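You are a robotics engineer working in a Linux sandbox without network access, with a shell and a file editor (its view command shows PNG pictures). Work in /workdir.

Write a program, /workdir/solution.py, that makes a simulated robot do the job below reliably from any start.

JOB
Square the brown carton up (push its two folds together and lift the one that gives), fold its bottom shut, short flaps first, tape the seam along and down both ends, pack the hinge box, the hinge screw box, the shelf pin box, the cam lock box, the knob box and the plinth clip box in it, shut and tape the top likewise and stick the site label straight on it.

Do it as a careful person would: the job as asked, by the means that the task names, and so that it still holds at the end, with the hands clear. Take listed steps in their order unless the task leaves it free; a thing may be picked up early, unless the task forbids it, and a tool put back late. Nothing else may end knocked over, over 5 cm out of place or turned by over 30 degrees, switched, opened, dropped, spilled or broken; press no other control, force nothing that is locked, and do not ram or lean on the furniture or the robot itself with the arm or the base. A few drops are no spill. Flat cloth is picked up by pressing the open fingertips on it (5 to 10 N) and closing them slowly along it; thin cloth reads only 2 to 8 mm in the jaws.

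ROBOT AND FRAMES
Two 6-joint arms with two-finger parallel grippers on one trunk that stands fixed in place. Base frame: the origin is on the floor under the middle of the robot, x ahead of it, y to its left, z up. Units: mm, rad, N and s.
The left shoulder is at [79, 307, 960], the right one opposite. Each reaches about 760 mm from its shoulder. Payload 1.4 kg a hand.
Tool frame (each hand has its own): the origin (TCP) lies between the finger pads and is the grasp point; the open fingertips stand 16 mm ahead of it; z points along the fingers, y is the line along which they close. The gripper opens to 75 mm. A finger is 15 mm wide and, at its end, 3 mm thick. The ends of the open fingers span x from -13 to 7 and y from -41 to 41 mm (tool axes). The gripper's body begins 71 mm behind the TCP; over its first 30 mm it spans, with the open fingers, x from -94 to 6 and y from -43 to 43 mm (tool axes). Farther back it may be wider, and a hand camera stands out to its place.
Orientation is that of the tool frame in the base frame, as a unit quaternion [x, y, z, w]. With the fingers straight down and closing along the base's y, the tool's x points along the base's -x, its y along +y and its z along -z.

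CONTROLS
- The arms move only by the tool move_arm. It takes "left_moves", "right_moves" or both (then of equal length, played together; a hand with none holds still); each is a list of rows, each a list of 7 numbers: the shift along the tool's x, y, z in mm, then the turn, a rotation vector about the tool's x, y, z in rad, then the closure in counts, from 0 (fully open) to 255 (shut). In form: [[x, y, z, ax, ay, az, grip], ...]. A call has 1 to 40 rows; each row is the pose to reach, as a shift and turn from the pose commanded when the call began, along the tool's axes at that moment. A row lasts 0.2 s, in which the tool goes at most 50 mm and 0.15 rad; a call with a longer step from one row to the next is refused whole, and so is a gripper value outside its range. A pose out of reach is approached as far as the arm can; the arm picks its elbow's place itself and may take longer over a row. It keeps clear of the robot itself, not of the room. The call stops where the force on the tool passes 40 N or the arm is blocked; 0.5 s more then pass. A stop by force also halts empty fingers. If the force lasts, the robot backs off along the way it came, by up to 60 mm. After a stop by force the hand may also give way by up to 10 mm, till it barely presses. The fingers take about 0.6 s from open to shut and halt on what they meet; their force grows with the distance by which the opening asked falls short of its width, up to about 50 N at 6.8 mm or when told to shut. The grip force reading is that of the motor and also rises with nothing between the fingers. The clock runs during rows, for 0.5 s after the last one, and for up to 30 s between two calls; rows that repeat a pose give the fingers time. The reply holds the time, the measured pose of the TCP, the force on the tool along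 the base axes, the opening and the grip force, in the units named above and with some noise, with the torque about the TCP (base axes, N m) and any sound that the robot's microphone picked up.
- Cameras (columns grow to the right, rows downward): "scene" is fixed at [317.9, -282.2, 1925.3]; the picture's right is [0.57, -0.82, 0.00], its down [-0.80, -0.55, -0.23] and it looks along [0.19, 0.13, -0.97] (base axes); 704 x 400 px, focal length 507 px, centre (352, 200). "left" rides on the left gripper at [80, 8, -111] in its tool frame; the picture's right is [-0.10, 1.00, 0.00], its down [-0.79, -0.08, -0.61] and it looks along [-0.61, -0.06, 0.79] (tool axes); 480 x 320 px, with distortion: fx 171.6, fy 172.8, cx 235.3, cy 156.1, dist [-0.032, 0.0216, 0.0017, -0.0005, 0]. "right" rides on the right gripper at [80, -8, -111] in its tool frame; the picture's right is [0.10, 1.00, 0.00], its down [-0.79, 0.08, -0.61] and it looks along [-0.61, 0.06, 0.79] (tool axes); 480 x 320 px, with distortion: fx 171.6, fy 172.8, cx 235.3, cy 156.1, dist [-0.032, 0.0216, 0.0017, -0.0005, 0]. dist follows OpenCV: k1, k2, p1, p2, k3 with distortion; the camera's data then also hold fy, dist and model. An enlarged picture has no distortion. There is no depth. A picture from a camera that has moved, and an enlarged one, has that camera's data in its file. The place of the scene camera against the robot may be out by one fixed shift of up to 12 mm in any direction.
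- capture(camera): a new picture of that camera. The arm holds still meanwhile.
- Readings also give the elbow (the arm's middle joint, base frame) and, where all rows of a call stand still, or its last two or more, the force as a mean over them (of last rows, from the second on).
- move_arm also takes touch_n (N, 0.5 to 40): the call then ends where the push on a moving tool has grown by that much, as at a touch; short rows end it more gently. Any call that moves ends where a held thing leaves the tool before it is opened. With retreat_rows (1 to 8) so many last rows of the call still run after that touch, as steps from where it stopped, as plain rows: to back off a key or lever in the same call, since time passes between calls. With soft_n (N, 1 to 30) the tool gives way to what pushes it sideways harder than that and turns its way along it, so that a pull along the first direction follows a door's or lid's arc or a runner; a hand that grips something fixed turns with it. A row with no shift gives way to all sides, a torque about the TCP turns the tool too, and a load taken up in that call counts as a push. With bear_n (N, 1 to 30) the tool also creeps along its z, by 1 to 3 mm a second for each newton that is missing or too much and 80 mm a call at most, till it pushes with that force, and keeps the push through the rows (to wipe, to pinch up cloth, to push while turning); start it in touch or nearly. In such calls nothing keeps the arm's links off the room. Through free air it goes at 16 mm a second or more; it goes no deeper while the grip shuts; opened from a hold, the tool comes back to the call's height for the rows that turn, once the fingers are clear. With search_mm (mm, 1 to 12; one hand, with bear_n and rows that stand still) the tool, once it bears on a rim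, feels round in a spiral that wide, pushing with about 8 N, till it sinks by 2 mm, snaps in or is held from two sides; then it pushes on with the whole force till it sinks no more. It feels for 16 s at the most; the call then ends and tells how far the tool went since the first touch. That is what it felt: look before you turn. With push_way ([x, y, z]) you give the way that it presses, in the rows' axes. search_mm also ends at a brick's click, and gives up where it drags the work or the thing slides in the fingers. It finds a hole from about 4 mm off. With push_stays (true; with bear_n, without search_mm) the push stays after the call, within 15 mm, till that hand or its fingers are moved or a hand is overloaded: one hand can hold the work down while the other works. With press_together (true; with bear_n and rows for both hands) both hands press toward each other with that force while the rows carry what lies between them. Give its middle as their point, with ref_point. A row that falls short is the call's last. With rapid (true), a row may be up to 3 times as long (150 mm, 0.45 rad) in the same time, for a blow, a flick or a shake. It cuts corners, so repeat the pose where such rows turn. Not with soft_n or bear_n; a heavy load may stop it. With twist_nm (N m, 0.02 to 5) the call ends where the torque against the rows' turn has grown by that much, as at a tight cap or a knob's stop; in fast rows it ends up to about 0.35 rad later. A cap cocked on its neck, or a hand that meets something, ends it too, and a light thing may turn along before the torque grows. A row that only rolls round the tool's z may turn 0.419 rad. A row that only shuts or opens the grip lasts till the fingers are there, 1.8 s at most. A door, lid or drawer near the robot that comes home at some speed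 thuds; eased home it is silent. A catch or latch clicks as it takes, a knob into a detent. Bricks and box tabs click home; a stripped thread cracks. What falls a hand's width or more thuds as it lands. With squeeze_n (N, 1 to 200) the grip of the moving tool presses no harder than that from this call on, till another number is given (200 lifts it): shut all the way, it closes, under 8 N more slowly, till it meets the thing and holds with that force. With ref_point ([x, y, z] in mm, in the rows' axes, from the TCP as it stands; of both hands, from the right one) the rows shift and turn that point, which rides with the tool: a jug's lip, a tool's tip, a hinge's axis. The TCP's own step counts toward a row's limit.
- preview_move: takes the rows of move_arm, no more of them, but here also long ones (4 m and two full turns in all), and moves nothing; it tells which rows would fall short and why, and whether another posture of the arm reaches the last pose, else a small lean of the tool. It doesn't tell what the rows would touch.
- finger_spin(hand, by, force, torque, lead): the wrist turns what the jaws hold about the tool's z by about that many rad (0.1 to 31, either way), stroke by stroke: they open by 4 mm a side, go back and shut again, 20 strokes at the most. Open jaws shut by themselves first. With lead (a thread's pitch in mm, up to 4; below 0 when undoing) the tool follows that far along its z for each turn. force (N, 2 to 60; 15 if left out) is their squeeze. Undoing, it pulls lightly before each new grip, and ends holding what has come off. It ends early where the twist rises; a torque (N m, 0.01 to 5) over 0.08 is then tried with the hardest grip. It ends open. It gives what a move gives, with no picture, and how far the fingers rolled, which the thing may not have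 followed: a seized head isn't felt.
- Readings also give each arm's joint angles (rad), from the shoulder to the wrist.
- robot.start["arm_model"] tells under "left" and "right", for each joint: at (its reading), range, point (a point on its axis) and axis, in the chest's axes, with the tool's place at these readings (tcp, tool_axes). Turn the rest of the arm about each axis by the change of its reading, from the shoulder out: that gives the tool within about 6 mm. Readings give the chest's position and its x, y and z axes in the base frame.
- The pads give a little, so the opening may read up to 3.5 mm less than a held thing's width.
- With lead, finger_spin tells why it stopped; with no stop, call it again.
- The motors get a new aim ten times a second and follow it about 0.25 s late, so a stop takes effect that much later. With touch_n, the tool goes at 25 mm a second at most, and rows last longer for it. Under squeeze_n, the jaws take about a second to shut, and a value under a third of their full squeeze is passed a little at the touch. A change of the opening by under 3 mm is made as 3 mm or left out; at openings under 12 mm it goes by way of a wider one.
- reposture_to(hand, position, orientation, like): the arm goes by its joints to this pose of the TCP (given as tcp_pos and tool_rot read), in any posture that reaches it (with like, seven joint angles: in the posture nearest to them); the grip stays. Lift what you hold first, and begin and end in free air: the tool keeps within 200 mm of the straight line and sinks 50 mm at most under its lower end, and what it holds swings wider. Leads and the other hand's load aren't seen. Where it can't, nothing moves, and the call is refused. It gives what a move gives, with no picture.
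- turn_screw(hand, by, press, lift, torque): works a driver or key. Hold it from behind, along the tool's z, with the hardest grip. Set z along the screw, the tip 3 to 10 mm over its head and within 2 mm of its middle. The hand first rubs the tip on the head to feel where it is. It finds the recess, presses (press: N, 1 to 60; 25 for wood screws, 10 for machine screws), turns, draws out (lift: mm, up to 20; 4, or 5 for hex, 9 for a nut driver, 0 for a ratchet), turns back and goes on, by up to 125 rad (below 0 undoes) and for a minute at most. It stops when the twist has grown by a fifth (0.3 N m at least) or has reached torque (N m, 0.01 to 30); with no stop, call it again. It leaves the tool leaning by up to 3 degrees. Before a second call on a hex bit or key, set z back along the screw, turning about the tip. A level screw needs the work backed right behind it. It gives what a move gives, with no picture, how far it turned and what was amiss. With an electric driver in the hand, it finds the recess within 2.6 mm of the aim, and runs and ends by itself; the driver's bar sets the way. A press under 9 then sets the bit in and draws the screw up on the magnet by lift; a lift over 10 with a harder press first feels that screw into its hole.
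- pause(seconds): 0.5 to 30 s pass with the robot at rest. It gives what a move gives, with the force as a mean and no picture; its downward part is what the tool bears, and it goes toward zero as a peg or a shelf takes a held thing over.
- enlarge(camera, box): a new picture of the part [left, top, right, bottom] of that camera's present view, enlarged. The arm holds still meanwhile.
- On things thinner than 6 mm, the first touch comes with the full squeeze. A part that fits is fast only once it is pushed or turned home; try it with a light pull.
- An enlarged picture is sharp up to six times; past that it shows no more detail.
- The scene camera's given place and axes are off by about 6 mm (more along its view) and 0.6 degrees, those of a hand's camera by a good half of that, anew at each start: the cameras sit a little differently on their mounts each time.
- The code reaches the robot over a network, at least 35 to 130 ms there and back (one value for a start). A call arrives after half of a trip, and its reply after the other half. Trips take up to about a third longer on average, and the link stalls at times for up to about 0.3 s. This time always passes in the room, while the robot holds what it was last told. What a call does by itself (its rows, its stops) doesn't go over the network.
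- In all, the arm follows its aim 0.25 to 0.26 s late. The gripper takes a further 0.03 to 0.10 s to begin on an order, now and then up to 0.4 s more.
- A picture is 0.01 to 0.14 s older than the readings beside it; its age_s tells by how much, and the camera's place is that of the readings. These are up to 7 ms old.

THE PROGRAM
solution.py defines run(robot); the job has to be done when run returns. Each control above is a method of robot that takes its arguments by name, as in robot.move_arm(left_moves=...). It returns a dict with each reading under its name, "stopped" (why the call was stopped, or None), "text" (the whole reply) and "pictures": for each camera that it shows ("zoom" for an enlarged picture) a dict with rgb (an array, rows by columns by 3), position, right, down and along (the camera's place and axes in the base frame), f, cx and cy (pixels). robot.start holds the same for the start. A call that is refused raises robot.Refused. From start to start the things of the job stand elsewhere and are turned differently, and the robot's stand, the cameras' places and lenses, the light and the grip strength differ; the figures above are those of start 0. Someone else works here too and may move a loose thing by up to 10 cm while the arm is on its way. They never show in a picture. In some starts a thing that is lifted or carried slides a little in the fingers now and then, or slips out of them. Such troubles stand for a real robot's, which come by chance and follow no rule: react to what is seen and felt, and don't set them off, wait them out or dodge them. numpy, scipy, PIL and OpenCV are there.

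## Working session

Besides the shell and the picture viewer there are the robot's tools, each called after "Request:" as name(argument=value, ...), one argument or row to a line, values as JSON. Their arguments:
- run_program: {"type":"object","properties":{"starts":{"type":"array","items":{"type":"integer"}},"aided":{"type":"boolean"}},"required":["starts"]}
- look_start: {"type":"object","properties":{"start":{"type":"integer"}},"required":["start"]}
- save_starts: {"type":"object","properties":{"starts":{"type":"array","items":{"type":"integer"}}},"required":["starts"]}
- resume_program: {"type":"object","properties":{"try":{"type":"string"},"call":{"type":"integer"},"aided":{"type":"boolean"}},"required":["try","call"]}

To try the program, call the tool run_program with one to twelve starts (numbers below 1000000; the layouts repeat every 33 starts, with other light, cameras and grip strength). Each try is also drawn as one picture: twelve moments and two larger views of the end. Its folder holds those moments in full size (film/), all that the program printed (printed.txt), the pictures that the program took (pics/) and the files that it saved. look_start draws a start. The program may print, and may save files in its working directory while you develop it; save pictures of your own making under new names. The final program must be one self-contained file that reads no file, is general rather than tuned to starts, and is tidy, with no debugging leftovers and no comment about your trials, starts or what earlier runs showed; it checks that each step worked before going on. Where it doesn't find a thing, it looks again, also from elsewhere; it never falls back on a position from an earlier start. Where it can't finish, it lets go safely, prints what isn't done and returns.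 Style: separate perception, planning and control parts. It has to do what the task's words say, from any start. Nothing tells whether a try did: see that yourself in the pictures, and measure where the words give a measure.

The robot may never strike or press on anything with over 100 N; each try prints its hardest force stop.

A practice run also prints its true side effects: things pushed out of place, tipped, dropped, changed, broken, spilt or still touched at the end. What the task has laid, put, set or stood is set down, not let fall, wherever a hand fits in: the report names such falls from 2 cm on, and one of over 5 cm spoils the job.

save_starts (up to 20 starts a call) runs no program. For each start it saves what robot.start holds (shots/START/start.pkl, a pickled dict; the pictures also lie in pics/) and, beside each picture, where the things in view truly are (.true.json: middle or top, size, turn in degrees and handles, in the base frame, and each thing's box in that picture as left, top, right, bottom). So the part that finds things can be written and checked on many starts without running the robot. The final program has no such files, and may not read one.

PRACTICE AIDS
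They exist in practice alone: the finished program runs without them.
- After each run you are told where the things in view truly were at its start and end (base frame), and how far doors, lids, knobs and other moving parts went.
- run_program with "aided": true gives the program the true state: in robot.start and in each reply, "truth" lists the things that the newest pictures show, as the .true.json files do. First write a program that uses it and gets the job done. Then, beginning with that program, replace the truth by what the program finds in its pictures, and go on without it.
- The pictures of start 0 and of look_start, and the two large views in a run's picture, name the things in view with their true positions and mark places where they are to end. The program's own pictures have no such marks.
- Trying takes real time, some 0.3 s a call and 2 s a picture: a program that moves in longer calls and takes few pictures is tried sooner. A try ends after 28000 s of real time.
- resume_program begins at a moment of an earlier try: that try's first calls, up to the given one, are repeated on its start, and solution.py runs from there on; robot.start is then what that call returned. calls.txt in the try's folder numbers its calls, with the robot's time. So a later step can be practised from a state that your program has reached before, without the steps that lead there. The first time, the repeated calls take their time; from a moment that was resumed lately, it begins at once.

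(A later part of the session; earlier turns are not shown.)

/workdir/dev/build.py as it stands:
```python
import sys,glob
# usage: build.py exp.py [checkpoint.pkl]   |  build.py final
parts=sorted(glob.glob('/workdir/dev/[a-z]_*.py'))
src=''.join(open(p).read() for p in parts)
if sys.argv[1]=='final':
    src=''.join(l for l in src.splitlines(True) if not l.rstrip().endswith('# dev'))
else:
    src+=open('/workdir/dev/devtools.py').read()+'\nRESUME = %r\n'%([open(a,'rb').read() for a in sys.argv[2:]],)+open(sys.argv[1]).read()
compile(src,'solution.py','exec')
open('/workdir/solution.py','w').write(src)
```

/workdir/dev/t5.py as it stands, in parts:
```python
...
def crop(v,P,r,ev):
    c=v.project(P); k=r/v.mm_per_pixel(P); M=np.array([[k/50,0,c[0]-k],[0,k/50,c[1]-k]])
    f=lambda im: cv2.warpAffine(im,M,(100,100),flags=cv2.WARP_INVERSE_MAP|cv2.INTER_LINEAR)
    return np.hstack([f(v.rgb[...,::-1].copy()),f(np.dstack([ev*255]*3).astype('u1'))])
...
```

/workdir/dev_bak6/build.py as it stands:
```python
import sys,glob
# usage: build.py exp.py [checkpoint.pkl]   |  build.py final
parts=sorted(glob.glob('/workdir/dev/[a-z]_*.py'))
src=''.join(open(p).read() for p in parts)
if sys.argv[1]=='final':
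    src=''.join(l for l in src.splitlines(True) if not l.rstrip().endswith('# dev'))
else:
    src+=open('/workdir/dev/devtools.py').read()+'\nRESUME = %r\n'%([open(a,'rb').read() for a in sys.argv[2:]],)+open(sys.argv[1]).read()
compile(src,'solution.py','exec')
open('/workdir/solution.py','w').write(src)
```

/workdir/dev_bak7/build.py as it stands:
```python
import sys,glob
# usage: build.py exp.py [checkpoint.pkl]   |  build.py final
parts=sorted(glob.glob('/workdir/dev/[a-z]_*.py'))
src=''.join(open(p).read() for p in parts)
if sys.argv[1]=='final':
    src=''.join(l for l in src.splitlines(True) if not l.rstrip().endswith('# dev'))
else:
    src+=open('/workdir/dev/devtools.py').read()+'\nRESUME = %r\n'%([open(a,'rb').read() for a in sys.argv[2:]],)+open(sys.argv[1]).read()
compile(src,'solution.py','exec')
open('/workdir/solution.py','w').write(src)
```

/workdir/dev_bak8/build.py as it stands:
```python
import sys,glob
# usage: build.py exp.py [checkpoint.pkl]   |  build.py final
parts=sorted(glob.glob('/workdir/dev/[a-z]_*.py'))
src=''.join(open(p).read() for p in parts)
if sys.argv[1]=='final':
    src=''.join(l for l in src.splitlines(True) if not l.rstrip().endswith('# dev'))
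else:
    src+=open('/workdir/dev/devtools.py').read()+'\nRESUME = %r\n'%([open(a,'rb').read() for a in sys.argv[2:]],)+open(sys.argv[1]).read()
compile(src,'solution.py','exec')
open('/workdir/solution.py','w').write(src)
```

```bash
cd /workdir/dev; cp -r /workdir/dev /workdir/dev_bak9 2>/dev/null; python3 build.py final; cd /workdir; grep -nE "# dev|[^.]log\(|peek\(|truth|open\(|pickle|imwrite" solution.py; awk 'length>120' solution.py | wc -l; OMP_NUM_THREADS=1 python3 dev/unused.py; wc solution.py; sed -n 1,450p solution.py
```

```text
0
arg more_seeds 736 seeds
arg spot 1345 sign
  3336  17982 159529 solution.py
"""Squares up a flat carton, folds and tapes its bottom, packs six boxes, tapes the top and labels it.

Perception fits the outlines of known shapes to the pictures and calibrates arms and cameras on them.
Planning suits each manoeuvre to the arms' reach and the room on the table, and finds free ways.
Control plays the manoeuvres, checks each by sight, feel or sound, and repeats what did not work.
"""

import collections
import contextlib
import copy
import functools
import itertools
import math
import re

import cv2
import numpy as np
from scipy import ndimage, spatial
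from scipy.spatial.transform import Rotation

# ======================================================================================
# Geometry (mm, rad)
# ======================================================================================

EX, EY, EZ = np.eye(3)
SIDES = ("left", "right")
DEG = math.pi / 180
OPEN, SHUT = 75.0, 0.0
TIP, TIP_CORNER, NO_FORCE = np.array([(0, 0, 16), (7, 0, 16), (0, 0, 0)], float)


class Trouble(Exception):
    """A step that could not be done or did not work."""


class Barred(Trouble):
    """A hand has no free way to where it should go."""


def vec(*values):
    return np.array(values, float)


def unit(v):
    v = np.asarray(v, float)
    return v / np.linalg.norm(v)


def turn(axis, angle):
    """Rotation matrix for an angle about an axis."""
    return spun(unit(axis) * angle)


def spun(vector):
    """Rotation matrix for a rotation vector."""
    return cv2.Rodrigues(np.asarray(vector, float))[0]


def rotvec(matrix):
    return Rotation.from_matrix(matrix).as_rotvec()


def wrap(angle, period=2 * math.pi):
    return (angle + period / 2) % period - period / 2


def other(side):
    return "left" if side == "right" else "right"


class Pose:
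    """A rigid frame: origin p and axes R (columns)."""

    def __init__(self, p=(0, 0, 0), R=np.eye(3)):
        self.p = np.array(p, float)
        self.R = np.array(R, float)

    @staticmethod
    def flat(x, y, z, yaw):
        return Pose((x, y, z), turn(EZ, yaw))

    @staticmethod
    def aimed(p, z, x):
        """Frame at p with the given z axis and its x axis as near to x as may be."""
        z = unit(z)
        x = unit(np.asarray(x, float) - z * np.dot(x, z))
        return Pose(p, np.column_stack([x, np.cross(z, x), z]))

    def __matmul__(self, thing):
        if isinstance(thing, Pose):
            return Pose(self.p + self.R @ thing.p, self.R @ thing.R)
        return np.asarray(thing, float) @ self.R.T + self.p

    def inv(self):
        return Pose(-self.R.T @ self.p, self.R.T)

    def moved(self, shift):
        """Shifted along the axes of the parent frame."""
        return Pose(self.p + np.asarray(shift, float), self.R)

    def stepped(self, shift):
        """Shifted along its own axes."""
        return Pose(self @ shift, self.R)

    def swung(self, point, axis, angle):
        """Turned about a line of the parent frame."""
        R = turn(axis, angle)
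        return Pose(point + R @ (self.p - point), R @ self.R)

    def toward(self, goal, share):
        step = spun(rotvec(self.R.T @ goal.R) * share)
        return Pose(self.p + (goal.p - self.p) * share, self.R @ step)

    def gap(self, goal):
        """Distance and angle to another frame."""
        return np.linalg.norm(goal.p - self.p), np.linalg.norm(rotvec(self.R.T @ goal.R))

    @property
    def yaw(self):
        return math.atan2(self.R[1, 0], self.R[0, 0])


def facing(point, heading, pitch, roll=0.0, lean=0.0, part=(0, 0, 0)):
    """The pose that brings a part of a hand to a point; the angles are in degrees.

    At pitch 90 the fingers point down, at roll 0 the camera is underneath, and the lean is a last
    turn about the x axis.
    """
    level = Pose.aimed(point, EX, -EZ).R @ turn(EZ, roll * DEG)
    axes = turn(EX, lean * DEG) @ turn(EZ, heading * DEG) @ turn(EY, pitch * DEG) @ level
    return Pose(point, axes).stepped(np.negative(part))


def ring(radius, count=12):
    angles = np.arange(count) * 2 * math.pi / count
    return radius * np.column_stack([np.cos(angles), np.sin(angles), np.zeros(count)])


def cuboid(low, high):
    return np.array(list(itertools.product(*zip(low, high))), float)


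# A waypoint of a hand: its pose, its opening, and the force that a part of it exerts there.
Step = collections.namedtuple("Step", "pose opening force part", defaults=(None, NO_FORCE, TIP))

# What a hand carries, in its tool frame: balls that cover it, its weight and its centre of mass.
Load = collections.namedtuple("Load", "balls weight balance", defaults=(np.zeros((0, 4)), 0.0, TIP))


class Arm:
    """An arm's kinematics, with the errors by which the real arm differs from its readings.

    The joints are swing, shoulder, elbow, pitch, yaw and roll. The errors are a small turn and
    shift of each joint's frame and of the camera's seat; the joints also sag and have some play.
    """

    SHOULDER_OUT, UPPER_ARM, FOREARM, FOREARM_RISE, WRIST_LINK = 20.0, 264.0, 245.0, 60.0, 74.0
    LINKS = np.array([(0, 0, 0), (SHOULDER_OUT, 0, 0), (0, 0, UPPER_ARM), (FOREARM, 0, FOREARM_RISE),
                      (WRIST_LINK, 0, 0), (0, 0, 0)])
    AXES = np.array([EZ, EY, EY, EY, EZ, EX])
    WRIST_TO_TCP = vec(44.0, 0.0, 166.3)
    TOOL = Pose.aimed((0, 0, 0), EX, -EZ).stepped(WRIST_TO_TCP)
    LOW = vec(-2.58, -1.535, 0.035, -1.535, -1.535, -2.059)
    HIGH = vec(2.58, 2.059, 3.054, 1.535, 1.535, 2.059)
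    USUAL = vec(0.0, 0.2, 1.9, 0.4, 0.0, 0.0)
    STIFFNESS = vec(80, 80, 80, 10, 10, 10) * 1000.0
    SAG, PLAY = vec(0, 0.3, 0, 1.1, 0, 0) * DEG / 300, vec(0, 0.1, 0.25, 0.2, 0.25, 0.15) * DEG
    ERROR_SPREAD = np.ravel(np.repeat((DEG, 1), 3) * np.array([
        (0.3, 0.7, 0.5, 7, 3, 2), (0.1, 0.4, 0.1, 0.5, 0.5, 3), (0.1, 0.3, 0.1, 0.5, 0.5, 1),
        (0.1, 2.0, 0.1, 1.5, 0.5, 0.5), (0.2, 0.6, 2.0, 1.5, 0.5, 0.5), (2.5, 0.3, 0.8, 3, 0.5, 0.5),
        (0.25, 0.25, 0.25, 3, 2.5, 2.5)]))

    def __init__(self, side):
        self.side = side
        self.base = vec(60, 300 if side == "left" else -300, 960)
        self.errors = np.zeros(len(self.ERROR_SPREAD))
        self.offsets = np.zeros(6)

    def set_errors(self, errors):
        self.errors = errors
        self.offsets = self.joints(self.real_chain(self.USUAL)[1]) - self.USUAL

    def joints(self, tool):
        """The joint angles of the ideal arm for a tool pose; None if it is too far."""
        wrist = tool @ -self.WRIST_TO_TCP - self.base
        swing = math.atan2(wrist[1], wrist[0])
        c, s = math.cos(swing), math.sin(swing)
        local = np.array([[c, s, 0], [-s, c, 0], [0, 0, 1]]) @ tool.R
        yaw = math.asin(max(-1.0, min(1.0, local[1, 2])))
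        pitch = math.atan2(-local[2, 2], local[0, 2])
        up = vec(math.sin(pitch), 0, math.cos(pitch))
        roll = math.atan2(up @ local[:, 1], -up @ local[:, 0])
        out = math.hypot(wrist[0], wrist[1]) - self.SHOULDER_OUT - self.WRIST_LINK * math.cos(pitch)
        high = wrist[2] + self.WRIST_LINK * math.sin(pitch)
        fore, reach = math.hypot(self.FOREARM, self.FOREARM_RISE), math.hypot(out, high)
        cos_bend = (reach ** 2 - self.UPPER_ARM ** 2 - fore ** 2) / (2 * self.UPPER_ARM * fore)
        if abs(cos_bend) >= 1:
            return None
        bend = math.acos(cos_bend)
        shoulder = math.atan2(out, high) - math.atan2(fore * math.sin(bend), self.UPPER_ARM + fore * cos_bend)
        elbow = bend + math.atan2(self.FOREARM_RISE, self.FOREARM)
        return vec(swing, shoulder, elbow, pitch - shoulder - elbow + math.pi / 2, yaw, roll)

    def room(self, tool):
        """How far (rad) the tightest joint is from its end; below zero if the pose can't be had."""
        q = self.joints(tool)
        if q is None:
            return -1.0
        read = q - self.offsets
        stretch = min(q[2], read[2]) - math.atan2(self.FOREARM_RISE, self.FOREARM) - 0.25
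        return min((read - self.LOW).min(), (self.HIGH - read).min(), stretch, math.pi / 2 - 0.03 - abs(q[4]))

    def chain(self, q, errors=None):
        """The frames of the six joints, and the tool's pose."""
        frame, frames = Pose(self.base), []
        for k, angle in enumerate(q - vec(0, 0, math.pi / 2, 0, 0, 0)):
            link = Pose(self.LINKS[k], spun(self.AXES[k] * angle))
            frame = frame @ (link if errors is None else displaced(link, errors[6 * k:6 * k + 6]))
            frames.append(frame)
        return frames, frame @ self.TOOL

    def lines(self, frames):
        """A point and the direction of each joint's axis."""
        return np.array([f.p for f in frames]), np.array([f.R @ axis for f, axis in zip(frames, self.AXES)])

    def real_chain(self, q):
        frames, tool = self.chain(q)
        points, axes = self.lines(frames)
        levers = -np.cross(axes, tool @ (-40, 0, -110) - points)[:, 2]
        return self.chain(q + self.SAG * levers + self.PLAY * np.tanh(levers / 10), self.errors)

    def real(self, read):
        """Where the tool is when it is read at this pose."""
        q = self.joints(read)
        return read if q is None else self.real_chain(q)[1]

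    def reading(self, tool):
        """The pose to command so that the tool really gets to this one."""
        read = self.chain(self.joints(tool) - self.offsets)[1]
        for _ in range(2):
            read = tool @ self.real(read).inv() @ read
        return read

    def camera(self, read, told):
        """The real pose of the hand's camera, and the twist of it that each error makes."""
        frames, tool = self.real_chain(self.joints(read))
        camera = tool @ displaced(read.inv() @ told, self.errors[36:])
        pairs = zip(frames + [camera], [Pose()] + frames[:-1] + [tool])
        return camera, np.vstack([frame_twists(Pose(frame.p, parent.R)) for frame, parent in pairs])

    def levers(self, tool, part):
        """The torque on each joint for a unit force of a part of the hand along each axis."""
        points, axes = self.lines(self.chain(self.joints(tool))[0])
        return np.cross(axes, tool @ part - points)

    def burden(self, tool, load):
        """The torque with which each joint bears a load."""
        return self.levers(tool, load.balance)[:, 2] * load.weight

    def aim(self, step, load):
        """The pose to aim at so that the soft arm, with its load, stands at the step and exerts its force."""
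        q = self.joints(step.pose)
        if q is None or not (load.weight or np.any(step.force)):
            return step.pose
        torques = self.levers(step.pose, step.part) @ step.force + self.burden(step.pose, load)
        return self.chain(q + torques / self.STIFFNESS)[1]

    def push(self, tool, aim, part, load):
        """The force that a part of the hand exerts when the arm is held off its aim like this."""
        torques = (self.joints(aim) - self.joints(tool)) * self.STIFFNESS - self.burden(tool, load)
        trust = vec(1, 1, 1, 4, 4, 4)
        return np.linalg.lstsq(self.levers(tool, part) * trust[:, None], torques * trust, rcond=None)[0]


def frame_twists(frame):
    """Unit turns about a frame's axes and unit shifts along them, as twists about the origin."""
    axes = frame.R.T
    return np.block([[axes, np.cross(frame.p, axes)], [np.zeros((3, 3)), axes]])


def displaced(frame, error):
    """A frame turned about its origin and shifted by six small values along its parent's axes."""
    return Pose(frame.p + error[3:], spun(error[:3]) @ frame.R)


# ======================================================================================
# Planning: room for the arms, and ways through it
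# ======================================================================================

class Block:
    """An obstacle in the shape of a box."""

    def __init__(self, frame, low, high):
        self.pose, self.half = frame.stepped(np.add(low, high) / 2), np.subtract(high, low) / 2


FINGER_BALLS = np.array([(4, 13, 3), (-4, 13, 3), (3, -3, 4), (-22, -3, 4), (0, -22, 7), (-38, -22, 7),
                         (-4, -46, 12), (-35, -48, 14), (-60, -48, 13), (-84, -52, 11)], float)
HAND_BALLS = np.array([(-44, 0, -90, 32), (-44, 0, -125, 32), (-12, 24, -74, 19), (-12, -24, -74, 19),
                       (-77, 24, -74, 19), (-77, -24, -74, 19), (-80, 0, -88, 16),
                       (10, 0, -112, 12), (45, 0, -112, 12), (80, 0, -112, 21)], float)


def hand_balls(gap):
    """Balls (x, y, z, radius) that cover a hand, in its tool frame; the fingertips come first."""
    x, z, radius = np.repeat(FINGER_BALLS, 2, axis=0).T
    y = (gap / 2 + radius) * np.tile([1, -1], len(FINGER_BALLS))
    return np.vstack([np.column_stack([x, y, z, radius]), HAND_BALLS])


def placed(pose, balls):
    return np.column_stack([pose @ balls[:, :3], balls[:, 3]])


LINK_BALLS = ((1, np.array([(0, 0, 180, 44), (0, 0, 264, 50)])),
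              (2, np.array([(40, 20, 58, 42), (40, -20, 58, 42), (95, 0, 52, 52), (145, 0, 55, 46), (195, 0, 58, 42),
                            (245, 0, 60, 45)])),
              (3, np.array([(74, 0, 0, 40), (74, 0, 65, 42)])))


def arm_balls(arm, q, hand):
    """Balls that cover an arm and what its hand is made of or holds, in the base frame."""
    frames, tool = arm.chain(q)
    return np.vstack([placed(tool, hand)] + [placed(frames[joint], balls) for joint, balls in LINK_BALLS])


def arm_parts(arm, q, tool, gap):
    """Groups of balls whose hulls hide what lies behind an arm; the fingers and the palm come first."""
    frames, hand = arm.chain(q)[0], placed(tool, hand_balls(gap))
    upper, fore, wrist = (placed(frames[joint], balls) for joint, balls in LINK_BALLS)
    return [hand[0:20:2], hand[1:20:2], hand[12:27], hand[27:], np.vstack([hand[20:22], wrist[:1]]),
            np.vstack([wrist, fore[-1:]]), np.vstack([fore, upper[-1:]]), np.vstack([upper, (*arm.base, 55)])]


def balls_at(points, radius):
    return np.column_stack([points, np.full(len(points), radius)])


class Obstacles:
    """Blocks and balls to keep clear of."""

    def __init__(self, blocks, balls=None):
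        self.axes = np.array([block.pose.R for block in blocks])
        self.shifts = np.array([[block.pose.p @ block.pose.R] for block in blocks])
        self.halves, self.balls = np.array([[block.half] for block in blocks]), balls

    def gaps(self, balls):
        """The distance of each ball from the nearest obstacle."""
        beyond = np.abs(balls[:, :3] @ self.axes - self.shifts) - self.halves
        gaps = (np.linalg.norm(np.maximum(beyond, 0), axis=-1) + np.minimum(beyond.max(-1), 0)).min(0)
        if self.balls is not None:
            gaps = np.minimum(gaps, (spatial.distance.cdist(balls[:, :3], self.balls[:, :3]) - self.balls[:, 3]).min(1))
        return gaps - balls[:, 3]


def plan_way(arm, start, goal, hand, obstacles, margin):
    """Tool poses along a free way by the joints; near its ends it may be as tight as they are."""
    ends = [arm.joints(start), arm.joints(goal)]
    if ends[0] is None or ends[1] is None:
        return None
    end_balls = [arm_balls(arm, q, hand) for q in ends]
    end_gaps = [obstacles.gaps(balls) for balls in end_balls]

    def steps(a, b):
        return np.linspace(a, b, 2 + int(np.abs((b - a) * vec(1, 1, 0.9, 0.6, 0.5, 0.4)).max() / 0.04))[1:]

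    def free(q):
        balls = arm_balls(arm, q, hand)
        near_ends = [gaps.min() - 2 + 0.1 * np.abs(balls - near).max() for gaps, near in zip(end_gaps, end_balls)]
        return obstacles.gaps(balls).min() >= min(margin, *near_ends)

    def open_between(a, b):
        line = steps(a, b)
        return all(free(line[k]) for k in sorted(range(len(line)), key=lambda k: k % 4))

    def candidates():
        """Poses to go by: first those that turn a long load about its far end, then higher ones, then any."""
        far_end = max(hand[:, :3], key=lambda centre: math.hypot(*centre[:2]))
        if math.hypot(*far_end[:2]) > 150:
            for pivot, share in itertools.product((0.7 * far_end, far_end), (0.5, 0.3, 0.7)):
                yield start.stepped(pivot).toward(goal.stepped(pivot), share).stepped(-pivot)
        for rise in (60, 130, 220):
            for pose in (start, goal):
                yield pose.moved(EZ * rise)
                yield pose.stepped((0, 0, -0.6 * rise)).moved(EZ * 0.5 * rise)
        chance = np.random.default_rng(0)
        for _ in range(500):
            pose = start.toward(goal, np.clip(chance.uniform(-0.3, 1.3), 0, 1))
            spread = chance.uniform(0.2, 1)
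            shift = (chance.normal(0, 110, 3) + EZ * chance.uniform(0, 300)) * spread
            yield Pose(pose.p + shift, spun(chance.normal(0, 0.5 * spread, 3)) @ pose.R)

    def search():
        if open_between(*ends):
            return ends
        trees = [[[ends[0]]], [[ends[1]]]]
        for pose in candidates():
            if arm.room(pose) < 0.03 or not free(arm.joints(pose)):
                continue
            q, joined = arm.joints(pose), []
            for tree in trees:
                nearest = sorted(tree[1:], key=lambda branch: np.abs(branch[-1] - q).max())[:3]
                branch = next((b for b in tree[:1] + nearest if open_between(b[-1], q)), None)
                if branch is not None:
                    tree.append(branch + [q])
                    joined.append(branch)
            if len(joined) == 2:
                return joined[0] + [q] + joined[1][::-1]
        return None

    corners = search()
    if corners is None:
        return None
    return [arm.chain(q)[1] for a, b in zip(corners, corners[1:]) for q in steps(a, b)]


def wanted_gaps(balls):
    return np.clip(0.6 * balls[:, 3], 6, 25)


def ease(arm, steps, obstacles, load=Load()):
    """How comfortable these steps are: 1 with good room at the joints and round the arm, 0 with none."""
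    score = 1.0
    for step in steps:
        score = min(score, arm.room(step.pose) / (12 * DEG))
        if score < 0:
            return score - 1
    for step in steps:
        balls = arm_balls(arm, arm.joints(step.pose), np.vstack([hand_balls(step.opening), load.balls]))
        room = (obstacles.gaps(balls) / wanted_gaps(balls)).min()
        score = min(score, room, arm.room(arm.aim(step, load)) / (6 * DEG))
        if score < -1:
            return -1.0
    return score


def choose(options, ease_of, cost):
    """The option that is easiest, less its cost; and its ease."""
    best, best_value, best_ease = None, -math.inf, -math.inf
    for option in sorted(options, key=cost):
        if 1 - cost(option) <= best_value:
            break
        found = ease_of(option)
        if found - cost(option) > best_value:
            best, best_value, best_ease = option, found - cost(option), found
    return best, best_ease


# ======================================================================================
# Perception: pictures, colours and the fitting of shapes to them
```

Request:
run_program(
  starts=[65,66,67,70,74,75,78,85],
)

```text
start 65: the program ran to its end; ended at 1041 s after 604 calls; force stops 0; side effects: none; picture: runs/114_start65/film.png
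truly, at the start (base frame, mm): brown carton middle [356.0, -118.0, 742.0], turned -97.0 degrees; hinge box middle [337.0, 229.0, 758.0], turned 131.0 degrees; brown carton inside top [312.0, -113.0, 828.0], turned -97.0 degrees; hinge screw box middle [284.0, 63.0, 756.0], turned 54.0 degrees; shelf pin box middle [356.0, 335.0, 754.0], turned -176.0 degrees; cam lock box middle [454.0, 270.0, 757.0], turned 77.0 degrees; knob box middle [441.0, 162.0, 759.0], turned -76.0 degrees; plinth clip box middle [415.0, 64.0, 757.0], turned -105.0 degrees; site label middle [543.0, 121.0, 815.0], turned -82.0 degrees; brown carton left wall middle [360.0, -83.0, 749.0], turned to 2.0 degrees (shut 90.0, open 0.0); brown carton left bottom flap middle [271.0, -73.0, 749.0], turned to 0.0 degrees (shut 90.0, open 0.0); brown carton front bottom flap middle [263.0, -107.0, 742.0], turned to 0.0 degrees (shut 90.0, open 0.0); brown carton left top flap middle [450.0, -94.0, 749.0], turned to 0.0 degrees (shut 90.0, open 0.0); brown carton front top flap middle [449.0, -130.0, 742.0], turned to 0.0 degrees (shut 90.0, open 0.0); brown carton back wall middle [336.0, -287.0, 752.0], turned to 178.0 degrees (shut 90.0, open 0.0); brown carton back bottom flap middle [242.0, -276.0, 752.0], turned to 0.0 degrees (shut 90.0, open 0.0)
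truly, at the end (base frame, mm): brown carton middle [586.0, -243.0, 792.0], turned -67.0 degrees; hinge box middle [505.0, -355.0, 765.0], turned 22.0 degrees; brown carton inside top [506.0, -277.0, 748.0], turned -67.0 degrees; hinge screw box middle [568.0, -335.0, 763.0], turned -156.0 degrees; shelf pin box middle [476.0, -287.0, 759.0], turned 25.0 degrees; cam lock box middle [531.0, -267.0, 762.0], turned 24.0 degrees; knob box middle [480.0, -294.0, 799.0], turned -157.0 degrees; plinth clip box middle [537.0, -282.0, 797.0], turned 23.0 degrees; site label middle [473.0, -293.0, 845.0], turned -157.0 degrees
truly, parts that move: brown carton left wall turns from 90 (shut) to 0 (open) degrees: 2 at the start, 2 to 135 on the way, 89.5 at the end; brown carton left bottom flap turns from 90 (shut) to 0 (open) degrees: 0 at the start, 0 to 162.9 on the way, 89.7 at the end; brown carton front bottom flap turns from 90 (shut) to 0 (open) degrees: 0 at the start, -1.5 to 90.3 on the way, 90 at the end; brown carton left top flap turns from 90 (shut) to 0 (open) degrees: 0 at the start, -1.5 to 162.9 on the way, 89.9 at the end; brown carton front top flap turns from 90 (shut) to 0 (open) degrees: 0 at the start, -1.8 to 90.3 on the way, 90.2 at the end; brown carton back wall turns from 90 (shut) to 0 (open) degrees: 178 at the start, 45 to 178 on the way, 90.5 at the end; brown carton back bottom flap turns from 90 (shut) to 0 (open) degrees: 0 at the start, -6.1 to 90.3 on the way, 90 at the end; brown carton back top flap turns from 90 (shut) to 0 (open) degrees: 0 at the start, -1.1 to 90.3 on the way, 90.2 at the end
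The carton is packed, taped and labelled.

start 66: the program ran to its end; ended at 992 s after 612 calls; force stops 0; side effects: none; picture: runs/114_start66/film.png
truly, at the start (base frame, mm): hinge box middle [407.0, 112.0, 758.0], turned -112.0 degrees; brown carton inside top [500.0, -270.0, 828.0], turned -90.0 degrees; hinge screw box middle [386.0, -28.0, 756.0], turned 164.0 degrees; shelf pin box middle [461.0, -96.0, 754.0], turned -159.0 degrees; cam lock box middle [628.0, 78.0, 757.0], turned -86.0 degrees; knob box middle [531.0, 67.0, 759.0], turned -2.0 degrees; plinth clip box middle [542.0, -88.0, 757.0], turned -89.0 degrees; site label middle [665.0, -25.0, 815.0], turned -90.0 degrees; brown carton left bottom flap middle [455.0, -235.0, 749.0], turned to 0.0 degrees (shut 90.0, open 0.0); brown carton front bottom flap middle [451.0, -270.0, 742.0], turned to 0.0 degrees (shut 90.0, open 0.0); brown carton back bottom flap middle [451.0, -440.0, 752.0], turned to 0.0 degrees (shut 90.0, open 0.0); brown carton left wall middle [545.0, -235.0, 749.0], turned to 2.0 degrees (shut 90.0, open 0.0); brown carton back wall middle [545.0, -440.0, 752.0], turned to 178.0 degrees (shut 90.0, open 0.0); brown carton left top flap middle [635.0, -235.0, 749.0], turned to 0.0 degrees (shut 90.0, open 0.0); brown carton front top flap middle [639.0, -270.0, 742.0], turned to 0.0 degrees (shut 90.0, open 0.0); brown carton back top flap middle [639.0, -440.0, 752.0], turned to 0.0 degrees (shut 90.0, open 0.0)
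truly, at the end (base frame, mm): hinge box middle [455.0, -382.0, 765.0], turned -156.0 degrees; hinge screw box middle [521.0, -368.0, 763.0], turned 24.0 degrees; shelf pin box middle [430.0, -314.0, 759.0], turned -155.0 degrees; knob box middle [432.0, -325.0, 799.0], turned -157.0 degrees; plinth clip box middle [490.0, -316.0, 797.0], turned -156.0 degrees; site label middle [425.0, -328.0, 845.0], turned -157.0 degrees; brown carton back wall middle [379.0, -344.0, 792.0], turned to 90.6 degrees (shut 90.0, open 0.0)
truly, parts that move: brown carton left bottom flap turns from 90 (shut) to 0 (open) degrees: 0 at the start, 0 to 165.2 on the way, 89.7 at the end; brown carton front bottom flap turns from 90 (shut) to 0 (open) degrees: 0 at the start, -1.5 to 90.3 on the way, 90 at the end; brown carton back bottom flap turns from 90 (shut) to 0 (open) degrees: 0 at the start, -1.8 to 90.4 on the way, 90 at the end; brown carton left wall turns from 90 (shut) to 0 (open) degrees: 2 at the start, 2 to 135 on the way, 89.4 at the end; brown carton back wall turns from 90 (shut) to 0 (open) degrees: 178 at the start, 45 to 178 on the way, 90.6 at the end; brown carton left top flap turns from 90 (shut) to 0 (open) degrees: 0 at the start, -1.4 to 163.7 on the way, 90 at the end; brown carton front top flap turns from 90 (shut) to 0 (open) degrees: 0 at the start, -2 to 90.3 on the way, 90.2 at the end; brown carton back top flap turns from 90 (shut) to 0 (open) degrees: 0 at the start, -0.5 to 90.3 on the way, 90.2 at the end
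Trying again, since stopped in row 6 (right hand): the held thing left the tool; the commanded pose is now the measured one.
Trying again, since stopped in row 5 (right hand): the held thing left the tool; the commanded pose is now the measured one.
The carton is packed, taped and labelled.

start 67: the program ran to its end; ended at 1008 s after 616 calls; force stops 0; side effects: none; picture: runs/114_start67/film.png
truly, at the start (base frame, mm): brown carton middle [385.0, -95.0, 742.0], turned -93.0 degrees; hinge box middle [336.0, 270.0, 758.0], turned -89.0 degrees; brown carton inside top [340.0, -92.0, 828.0], turned -93.0 degrees; hinge screw box middle [264.0, 112.0, 756.0], turned 108.0 degrees; shelf pin box middle [404.0, 91.0, 754.0], turned -110.0 degrees; cam lock box middle [299.0, 385.0, 757.0], turned -45.0 degrees; knob box middle [438.0, 190.0, 759.0], turned 79.0 degrees; plinth clip box middle [453.0, 321.0, 757.0], turned -178.0 degrees; site label middle [574.0, 140.0, 815.0], turned -70.0 degrees; brown carton left bottom flap middle [297.0, -55.0, 749.0], turned to 0.0 degrees (shut 90.0, open 0.0); brown carton front bottom flap middle [291.0, -90.0, 742.0], turned to 0.0 degrees (shut 90.0, open 0.0); brown carton left wall middle [387.0, -60.0, 749.0], turned to 2.0 degrees (shut 90.0, open 0.0); brown carton left top flap middle [476.0, -64.0, 749.0], turned to 0.0 degrees (shut 90.0, open 0.0); brown carton back bottom flap middle [282.0, -260.0, 752.0], turned to 0.0 degrees (shut 90.0, open 0.0); brown carton front top flap middle [479.0, -99.0, 742.0], turned to 0.0 degrees (shut 90.0, open 0.0); brown carton back wall middle [376.0, -264.0, 752.0], turned to 178.0 degrees (shut 90.0, open 0.0)
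truly, at the end (base frame, mm): brown carton middle [584.0, -243.0, 792.0], turned -69.0 degrees; hinge box middle [498.0, -349.0, 765.0], turned -159.0 degrees; brown carton inside top [503.0, -274.0, 748.0], turned -69.0 degrees; hinge screw box middle [561.0, -330.0, 763.0], turned 23.0 degrees; shelf pin box middle [474.0, -276.0, 759.0], turned 22.0 degrees; cam lock box middle [530.0, -261.0, 762.0], turned -159.0 degrees; knob box middle [476.0, -290.0, 799.0], turned 20.0 degrees; plinth clip box middle [531.0, -276.0, 797.0], turned 21.0 degrees; site label middle [468.0, -291.0, 845.0], turned -159.0 degrees
truly, parts that move: brown carton left bottom flap turns from 90 (shut) to 0 (open) degrees: 0 at the start, 0 to 151.3 on the way, 89.7 at the end; brown carton front bottom flap turns from 90 (shut) to 0 (open) degrees: 0 at the start, -0.5 to 90.3 on the way, 90 at the end; brown carton left wall turns from 90 (shut) to 0 (open) degrees: 2 at the start, 2 to 135 on the way, 89.9 at the end; brown carton left top flap turns from 90 (shut) to 0 (open) degrees: 0 at the start, -3.9 to 159.4 on the way, 89.9 at the end; brown carton back bottom flap turns from 90 (shut) to 0 (open) degrees: 0 at the start, -1.4 to 90.3 on the way, 90 at the end; brown carton front top flap turns from 90 (shut) to 0 (open) degrees: 0 at the start, -3 to 90.3 on the way, 90.2 at the end; brown carton back wall turns from 90 (shut) to 0 (open) degrees: 178 at the start, 45 to 178 on the way, 90.1 at the end; brown carton back top flap turns from 90 (shut) to 0 (open) degrees: 0 at the start, -0.9 to 90.3 on the way, 90.2 at the end
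The carton is packed, taped and labelled.

start 70: the program ran to its end; ended at 930 s after 585 calls; force stops 0; side effects: none; picture: runs/114_start70/film.png
truly, at the start (base frame, mm): brown carton middle [477.0, -218.0, 742.0], turned -90.0 degrees; hinge box middle [575.0, 232.0, 758.0], turned 59.0 degrees; brown carton inside top [432.0, -218.0, 828.0], turned -90.0 degrees; hinge screw box middle [467.0, 20.0, 756.0], turned 159.0 degrees; shelf pin box middle [348.0, 40.0, 754.0], turned 98.0 degrees; cam lock box middle [464.0, 226.0, 757.0], turned 9.0 degrees; knob box middle [354.0, 206.0, 759.0], turned 80.0 degrees; plinth clip box middle [454.0, 121.0, 757.0], turned -38.0 degrees; site label middle [616.0, 72.0, 815.0], turned -103.0 degrees; brown carton left bottom flap middle [387.0, -183.0, 749.0], turned to 0.0 degrees (shut 90.0, open 0.0); brown carton front bottom flap middle [383.0, -218.0, 742.0], turned to 0.0 degrees (shut 90.0, open 0.0); brown carton left wall middle [477.0, -183.0, 749.0], turned to 2.0 degrees (shut 90.0, open 0.0); brown carton back bottom flap middle [383.0, -388.0, 752.0], turned to 0.0 degrees (shut 90.0, open 0.0); brown carton back wall middle [477.0, -388.0, 752.0], turned to 178.0 degrees (shut 90.0, open 0.0); brown carton left top flap middle [567.0, -183.0, 749.0], turned to 0.0 degrees (shut 90.0, open 0.0); brown carton front top flap middle [570.0, -218.0, 742.0], turned to 0.0 degrees (shut 90.0, open 0.0)
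truly, at the end (base frame, mm): brown carton middle [544.0, -270.0, 792.0], turned -67.0 degrees; hinge screw box middle [527.0, -362.0, 763.0], turned 24.0 degrees; shelf pin box middle [436.0, -311.0, 759.0], turned 26.0 degrees; cam lock box middle [491.0, -293.0, 762.0], turned -156.0 degrees; knob box middle [439.0, -320.0, 799.0], turned 23.0 degrees; plinth clip box middle [495.0, -309.0, 797.0], turned -155.0 degrees; site label middle [432.0, -324.0, 845.0], turned -157.0 degrees
truly, parts that move: brown carton left bottom flap turns from 90 (shut) to 0 (open) degrees: 0 at the start, 0 to 164.6 on the way, 89.7 at the end; brown carton front bottom flap turns from 90 (shut) to 0 (open) degrees: 0 at the start, -1.5 to 90.3 on the way, 90 at the end; brown carton left wall turns from 90 (shut) to 0 (open) degrees: 2 at the start, 2 to 135 on the way, 89.4 at the end; brown carton back bottom flap turns from 90 (shut) to 0 (open) degrees: 0 at the start, -4.5 to 90.3 on the way, 90 at the end; brown carton back wall turns from 90 (shut) to 0 (open) degrees: 178 at the start, 45 to 178 on the way, 90.6 at the end; brown carton left top flap turns from 90 (shut) to 0 (open) degrees: 0 at the start, -3.4 to 163.7 on the way, 90 at the end; brown carton front top flap turns from 90 (shut) to 0 (open) degrees: 0 at the start, -1.8 to 90.3 on the way, 90.2 at the end; brown carton back top flap turns from 90 (shut) to 0 (open) degrees: 0 at the start, -0.6 to 90.3 on the way, 90.2 at the end
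The carton is packed, taped and labelled.

start 74: the program ran to its end; ended at 951 s after 590 calls; force stops 0; side effects: none; picture: runs/114_start74/film.png
truly, at the start (base frame, mm): brown carton middle [458.0, -141.0, 742.0], turned -69.0 degrees; hinge box middle [373.0, 278.0, 758.0], turned 46.0 degrees; brown carton inside top [417.0, -157.0, 828.0], turned -69.0 degrees; hinge screw box middle [375.0, 152.0, 756.0], turned 43.0 degrees; shelf pin box middle [346.0, 41.0, 754.0], turned -177.0 degrees; cam lock box middle [499.0, 262.0, 757.0], turned 135.0 degrees; knob box middle [540.0, 157.0, 759.0], turned -104.0 degrees; plinth clip box middle [502.0, 60.0, 757.0], turned -76.0 degrees; site label middle [648.0, 104.0, 815.0], turned -82.0 degrees; brown carton left bottom flap middle [362.0, -140.0, 749.0], turned to 0.0 degrees (shut 90.0, open 0.0); brown carton front bottom flap middle [371.0, -175.0, 742.0], turned to 0.0 degrees (shut 90.0, open 0.0); brown carton left wall middle [446.0, -108.0, 749.0], turned to 2.0 degrees (shut 90.0, open 0.0); brown carton back bottom flap middle [431.0, -333.0, 752.0], turned to 0.0 degrees (shut 90.0, open 0.0); brown carton left top flap middle [530.0, -76.0, 749.0], turned to 0.0 degrees (shut 90.0, open 0.0); brown carton front top flap middle [546.0, -108.0, 742.0], turned to 0.0 degrees (shut 90.0, open 0.0); brown carton back wall middle [519.0, -300.0, 752.0], turned to 178.0 degrees (shut 90.0, open 0.0)
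truly, at the end (base frame, mm): brown carton middle [559.0, -276.0, 792.0], turned -69.0 degrees; hinge box middle [473.0, -382.0, 765.0], turned 20.0 degrees; brown carton inside top [478.0, -306.0, 748.0], turned -69.0 degrees; hinge screw box middle [538.0, -366.0, 763.0], turned 20.0 degrees; shelf pin box middle [447.0, -310.0, 759.0], turned 22.0 degrees; knob box middle [453.0, -321.0, 799.0], turned -160.0 degrees; plinth clip box middle [508.0, -314.0, 797.0], turned -156.0 degrees; site label middle [449.0, -322.0, 845.0], turned -159.0 degrees
truly, parts that move: brown carton left bottom flap turns from 90 (shut) to 0 (open) degrees: 0 at the start, 0 to 157.6 on the way, 89.7 at the end; brown carton front bottom flap turns from 90 (shut) to 0 (open) degrees: 0 at the start, -1.5 to 90.3 on the way, 90 at the end; brown carton left wall turns from 90 (shut) to 0 (open) degrees: 2 at the start, 2 to 135 on the way, 90.1 at the end; brown carton back bottom flap turns from 90 (shut) to 0 (open) degrees: 0 at the start, -2.4 to 90.3 on the way, 90 at the end; brown carton left top flap turns from 90 (shut) to 0 (open) degrees: 0 at the start, -1.5 to 157 on the way, 89.9 at the end; brown carton front top flap turns from 90 (shut) to 0 (open) degrees: 0 at the start, -2.2 to 90.3 on the way, 90.2 at the end; brown carton back wall turns from 90 (shut) to 0 (open) degrees: 178 at the start, 45 to 178 on the way, 89.9 at the end; brown carton back top flap turns from 90 (shut) to 0 (open) degrees: 0 at the start, -0.3 to 90.3 on the way, 90.2 at the end
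Trying again, since the hinge box is not where it was.
The carton is packed, taped and labelled.

start 75: the program ran to its end; ended at 1034 s after 614 calls; force stops 0; side effects: none; picture: runs/114_start75/film.png
truly, at the start (base frame, mm): hinge box middle [271.0, 116.0, 758.0], turned -73.0 degrees; brown carton inside top [397.0, -228.0, 828.0], turned -89.0 degrees; hinge screw box middle [285.0, -12.0, 756.0], turned -115.0 degrees; shelf pin box middle [494.0, 142.0, 754.0], turned -174.0 degrees; cam lock box middle [344.0, 218.0, 757.0], turned 39.0 degrees; knob box middle [385.0, 34.0, 759.0], turned -104.0 degrees; plinth clip box middle [427.0, -55.0, 757.0], turned 93.0 degrees; site label middle [541.0, 4.0, 815.0], turned -92.0 degrees; brown carton left bottom flap middle [351.0, -194.0, 749.0], turned to 0.0 degrees (shut 90.0, open 0.0); brown carton front bottom flap middle [348.0, -229.0, 742.0], turned to 0.0 degrees (shut 90.0, open 0.0); brown carton left wall middle [441.0, -192.0, 749.0], turned to 2.0 degrees (shut 90.0, open 0.0); brown carton back bottom flap middle [351.0, -399.0, 752.0], turned to 0.0 degrees (shut 90.0, open 0.0); brown carton back wall middle [445.0, -397.0, 752.0], turned to 178.0 degrees (shut 90.0, open 0.0); brown carton left top flap middle [531.0, -191.0, 749.0], turned to 0.0 degrees (shut 90.0, open 0.0); brown carton front top flap middle [536.0, -226.0, 742.0], turned to 0.0 degrees (shut 90.0, open 0.0); brown carton back top flap middle [539.0, -396.0, 752.0], turned to 0.0 degrees (shut 90.0, open 0.0)
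truly, at the end (base frame, mm): hinge box middle [463.0, -382.0, 765.0], turned 23.0 degrees; brown carton inside top [463.0, -303.0, 748.0], turned -67.0 degrees; hinge screw box middle [525.0, -361.0, 763.0], turned -157.0 degrees; shelf pin box middle [437.0, -309.0, 759.0], turned -155.0 degrees; cam lock box middle [490.0, -291.0, 762.0], turned 24.0 degrees; knob box middle [439.0, -322.0, 799.0], turned -158.0 degrees; plinth clip box middle [495.0, -309.0, 797.0], turned 23.0 degrees; site label middle [428.0, -323.0, 845.0], turned -157.0 degrees
truly, parts that move: brown carton left bottom flap turns from 90 (shut) to 0 (open) degrees: 0 at the start, 0 to 152.3 on the way, 89.7 at the end; brown carton front bottom flap turns from 90 (shut) to 0 (open) degrees: 0 at the start, -1.5 to 90.3 on the way, 90 at the end; brown carton left wall turns from 90 (shut) to 0 (open) degrees: 2 at the start, 2 to 135 on the way, 89.4 at the end; brown carton back bottom flap turns from 90 (shut) to 0 (open) degrees: 0 at the start, -4.3 to 90.3 on the way, 90 at the end; brown carton back wall turns from 90 (shut) to 0 (open) degrees: 178 at the start, 45 to 178 on the way, 90.6 at the end; brown carton left top flap turns from 90 (shut) to 0 (open) degrees: 0 at the start, -1.5 to 161.3 on the way, 89.9 at the end; brown carton front top flap turns from 90 (shut) to 0 (open) degrees: 0 at the start, -2.1 to 90.3 on the way, 90.2 at the end; brown carton back top flap turns from 90 (shut) to 0 (open) degrees: 0 at the start, -0.7 to 90.3 on the way, 90.2 at the end
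The carton is packed, taped and labelled.

start 78: the program ran to its end; ended at 1003 s after 616 calls; force stops 0; side effects: none; picture: runs/114_start78/film.png
truly, at the start (base frame, mm): brown carton middle [507.0, -183.0, 742.0], turned -64.0 degrees; hinge box middle [573.0, 121.0, 758.0], turned 58.0 degrees; brown carton inside top [467.0, -203.0, 828.0], turned -64.0 degrees; hinge screw box middle [445.0, 152.0, 756.0], turned 109.0 degrees; shelf pin box middle [409.0, 41.0, 754.0], turned -112.0 degrees; cam lock box middle [467.0, 262.0, 757.0], turned -78.0 degrees; knob box middle [531.0, 6.0, 759.0], turned 102.0 degrees; plinth clip box middle [650.0, 257.0, 757.0], turned 68.0 degrees; site label middle [727.0, -18.0, 815.0], turned -58.0 degrees; brown carton left bottom flap middle [411.0, -191.0, 749.0], turned to 0.0 degrees (shut 90.0, open 0.0); brown carton front bottom flap middle [423.0, -225.0, 742.0], turned to 0.0 degrees (shut 90.0, open 0.0); brown carton left wall middle [492.0, -152.0, 749.0], turned to 2.0 degrees (shut 90.0, open 0.0); brown carton left top flap middle [572.0, -112.0, 749.0], turned to 0.0 degrees (shut 90.0, open 0.0); brown carton back bottom flap middle [498.0, -377.0, 752.0], turned to 0.0 degrees (shut 90.0, open 0.0); brown carton front top flap middle [591.0, -142.0, 742.0], turned to 0.0 degrees (shut 90.0, open 0.0); brown carton back wall middle [582.0, -335.0, 752.0], turned to 178.0 degrees (shut 90.0, open 0.0)
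truly, at the end (base frame, mm): brown carton middle [539.0, -289.0, 792.0], turned -66.0 degrees; hinge box middle [459.0, -402.0, 765.0], turned 24.0 degrees; hinge screw box middle [523.0, -381.0, 763.0], turned 25.0 degrees; shelf pin box middle [430.0, -330.0, 759.0], turned -153.0 degrees; cam lock box middle [486.0, -313.0, 762.0], turned -155.0 degrees; knob box middle [435.0, -345.0, 799.0], turned 24.0 degrees; plinth clip box middle [490.0, -329.0, 797.0], turned 25.0 degrees; site label middle [419.0, -335.0, 845.0], turned 25.0 degrees; brown carton back wall middle [381.0, -361.0, 792.0], turned to 90.5 degrees (shut 90.0, open 0.0)
truly, parts that move: brown carton left bottom flap turns from 90 (shut) to 0 (open) degrees: 0 at the start, 0 to 163.5 on the way, 89.7 at the end; brown carton front bottom flap turns from 90 (shut) to 0 (open) degrees: 0 at the start, -1.5 to 90.3 on the way, 90 at the end; brown carton left wall turns from 90 (shut) to 0 (open) degrees: 2 at the start, 2 to 135 on the way, 89.5 at the end; brown carton left top flap turns from 90 (shut) to 0 (open) degrees: 0 at the start, -1.5 to 162.1 on the way, 89.9 at the end; brown carton back bottom flap turns from 90 (shut) to 0 (open) degrees: 0 at the start, -1.8 to 90.4 on the way, 90 at the end; brown carton front top flap turns from 90 (shut) to 0 (open) degrees: 0 at the start, -1.7 to 90.3 on the way, 90.2 at the end; brown carton back wall turns from 90 (shut) to 0 (open) degrees: 178 at the start, 45 to 178 on the way, 90.5 at the end; brown carton back top flap turns from 90 (shut) to 0 (open) degrees: 0 at the start, -0.7 to 90.3 on the way, 90.2 at the end
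Trying again, since stopped in row 5 (left hand): the held thing left the tool; the commanded pose is now the measured one.
Trying again, since stopped in row 5 (right hand): the held thing left the tool; the commanded pose is now the measured one.
Trying again, since the fingers did not close on the plinth clip box as they should.
The carton is packed, taped and labelled.

start 85: the program ran to its end; ended at 950 s after 590 calls; force stops 0; side effects: none; picture: runs/114_start85/film.png
truly, at the start (base frame, mm): brown carton middle [471.0, -203.0, 742.0], turned -70.0 degrees; hinge box middle [372.0, 243.0, 758.0], turned 164.0 degrees; brown carton inside top [429.0, -218.0, 828.0], turned -70.0 degrees; hinge screw box middle [403.0, 86.0, 756.0], turned -88.0 degrees; shelf pin box middle [334.0, -41.0, 754.0], turned -96.0 degrees; cam lock box middle [506.0, 233.0, 757.0], turned -103.0 degrees; knob box middle [551.0, 89.0, 759.0], turned -97.0 degrees; plinth clip box middle [519.0, -8.0, 757.0], turned 110.0 degrees; site label middle [662.0, 26.0, 815.0], turned -67.0 degrees; brown carton left bottom flap middle [375.0, -201.0, 749.0], turned to 0.0 degrees (shut 90.0, open 0.0); brown carton front bottom flap middle [383.0, -235.0, 742.0], turned to 0.0 degrees (shut 90.0, open 0.0); brown carton left wall middle [459.0, -170.0, 749.0], turned to 2.0 degrees (shut 90.0, open 0.0); brown carton left top flap middle [543.0, -139.0, 749.0], turned to 0.0 degrees (shut 90.0, open 0.0); brown carton front top flap middle [559.0, -170.0, 742.0], turned to 0.0 degrees (shut 90.0, open 0.0); brown carton back bottom flap middle [442.0, -395.0, 752.0], turned to 0.0 degrees (shut 90.0, open 0.0); brown carton back wall middle [530.0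, -362.0, 752.0], turned to 178.0 degrees (shut 90.0, open 0.0)
truly, at the end (base frame, mm): brown carton middle [566.0, -266.0, 792.0], turned -66.0 degrees; hinge box middle [486.0, -378.0, 765.0], turned 25.0 degrees; brown carton inside top [487.0, -302.0, 748.0], turned -66.0 degrees; hinge screw box middle [548.0, -357.0, 763.0], turned -155.0 degrees; shelf pin box middle [460.0, -308.0, 759.0], turned -155.0 degrees; cam lock box middle [511.0, -282.0, 762.0], turned -155.0 degrees; knob box middle [459.0, -318.0, 799.0], turned -156.0 degrees; plinth clip box middle [515.0, -303.0, 797.0], turned 24.0 degrees; site label middle [454.0, -323.0, 845.0], turned -156.0 degrees
truly, parts that move: brown carton left bottom flap turns from 90 (shut) to 0 (open) degrees: 0 at the start, 0 to 164.9 on the way, 89.7 at the end; brown carton front bottom flap turns from 90 (shut) to 0 (open) degrees: 0 at the start, -1.9 to 90.3 on the way, 90 at the end; brown carton left wall turns from 90 (shut) to 0 (open) degrees: 2 at the start, 2 to 135 on the way, 89.4 at the end; brown carton left top flap turns from 90 (shut) to 0 (open) degrees: 0 at the start, -1.3 to 163.8 on the way, 89.9 at the end; brown carton front top flap turns from 90 (shut) to 0 (open) degrees: 0 at the start, -1.8 to 90.3 on the way, 90.2 at the end; brown carton back bottom flap turns from 90 (shut) to 0 (open) degrees: 0 at the start, -2.7 to 90.3 on the way, 90 at the end; brown carton back wall turns from 90 (shut) to 0 (open) degrees: 178 at the start, 45 to 178 on the way, 90.6 at the end; brown carton back top flap turns from 90 (shut) to 0 (open) degrees: 0 at the start, -0.9 to 90.3 on the way, 90.2 at the end
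The carton is packed, taped and labelled.
```

```bash
cd /workdir; cat > /workdir/ends.py <<'E'
import sys,glob
from PIL import Image
ds=sorted(glob.glob('/workdir/runs/%s_start*'%sys.argv[1]))
ims=[Image.open(d+'/film.png').convert('RGB').crop((0,610,640,990)) for d in ds]
for part in range(0,len(ims),4):
    m=Image.new('RGB',(1280,760))
    for k,im in enumerate(ims[part:part+4]): m.paste(im,((k%2)*640,(k//2)*380))
    m.save('/tmp/ends%d.png'%(part//4))
print(ds)
E
python3 ends.py 114; ls runs/114_start65 runs/114_start65/film; cat runs/114_start65/printed.txt
```

```text
['/workdir/runs/114_start65', '/workdir/runs/114_start66', '/workdir/runs/114_start67', '/workdir/runs/114_start70', '/workdir/runs/114_start74', '/workdir/runs/114_start75', '/workdir/runs/114_start78', '/workdir/runs/114_start85']
runs/114_start65:
calls.txt
film
film.png
pics
printed.txt
solution.py

runs/114_start65/film:
00_0s.png
01_37s.png
02_65s.png
03_132s.png
04_195s.png
05_247s.png
06_344s.png
07_429s.png
08_600s.png
09_823s.png
10_913s.png
11_1041s.png
The carton is packed, taped and labelled.
```

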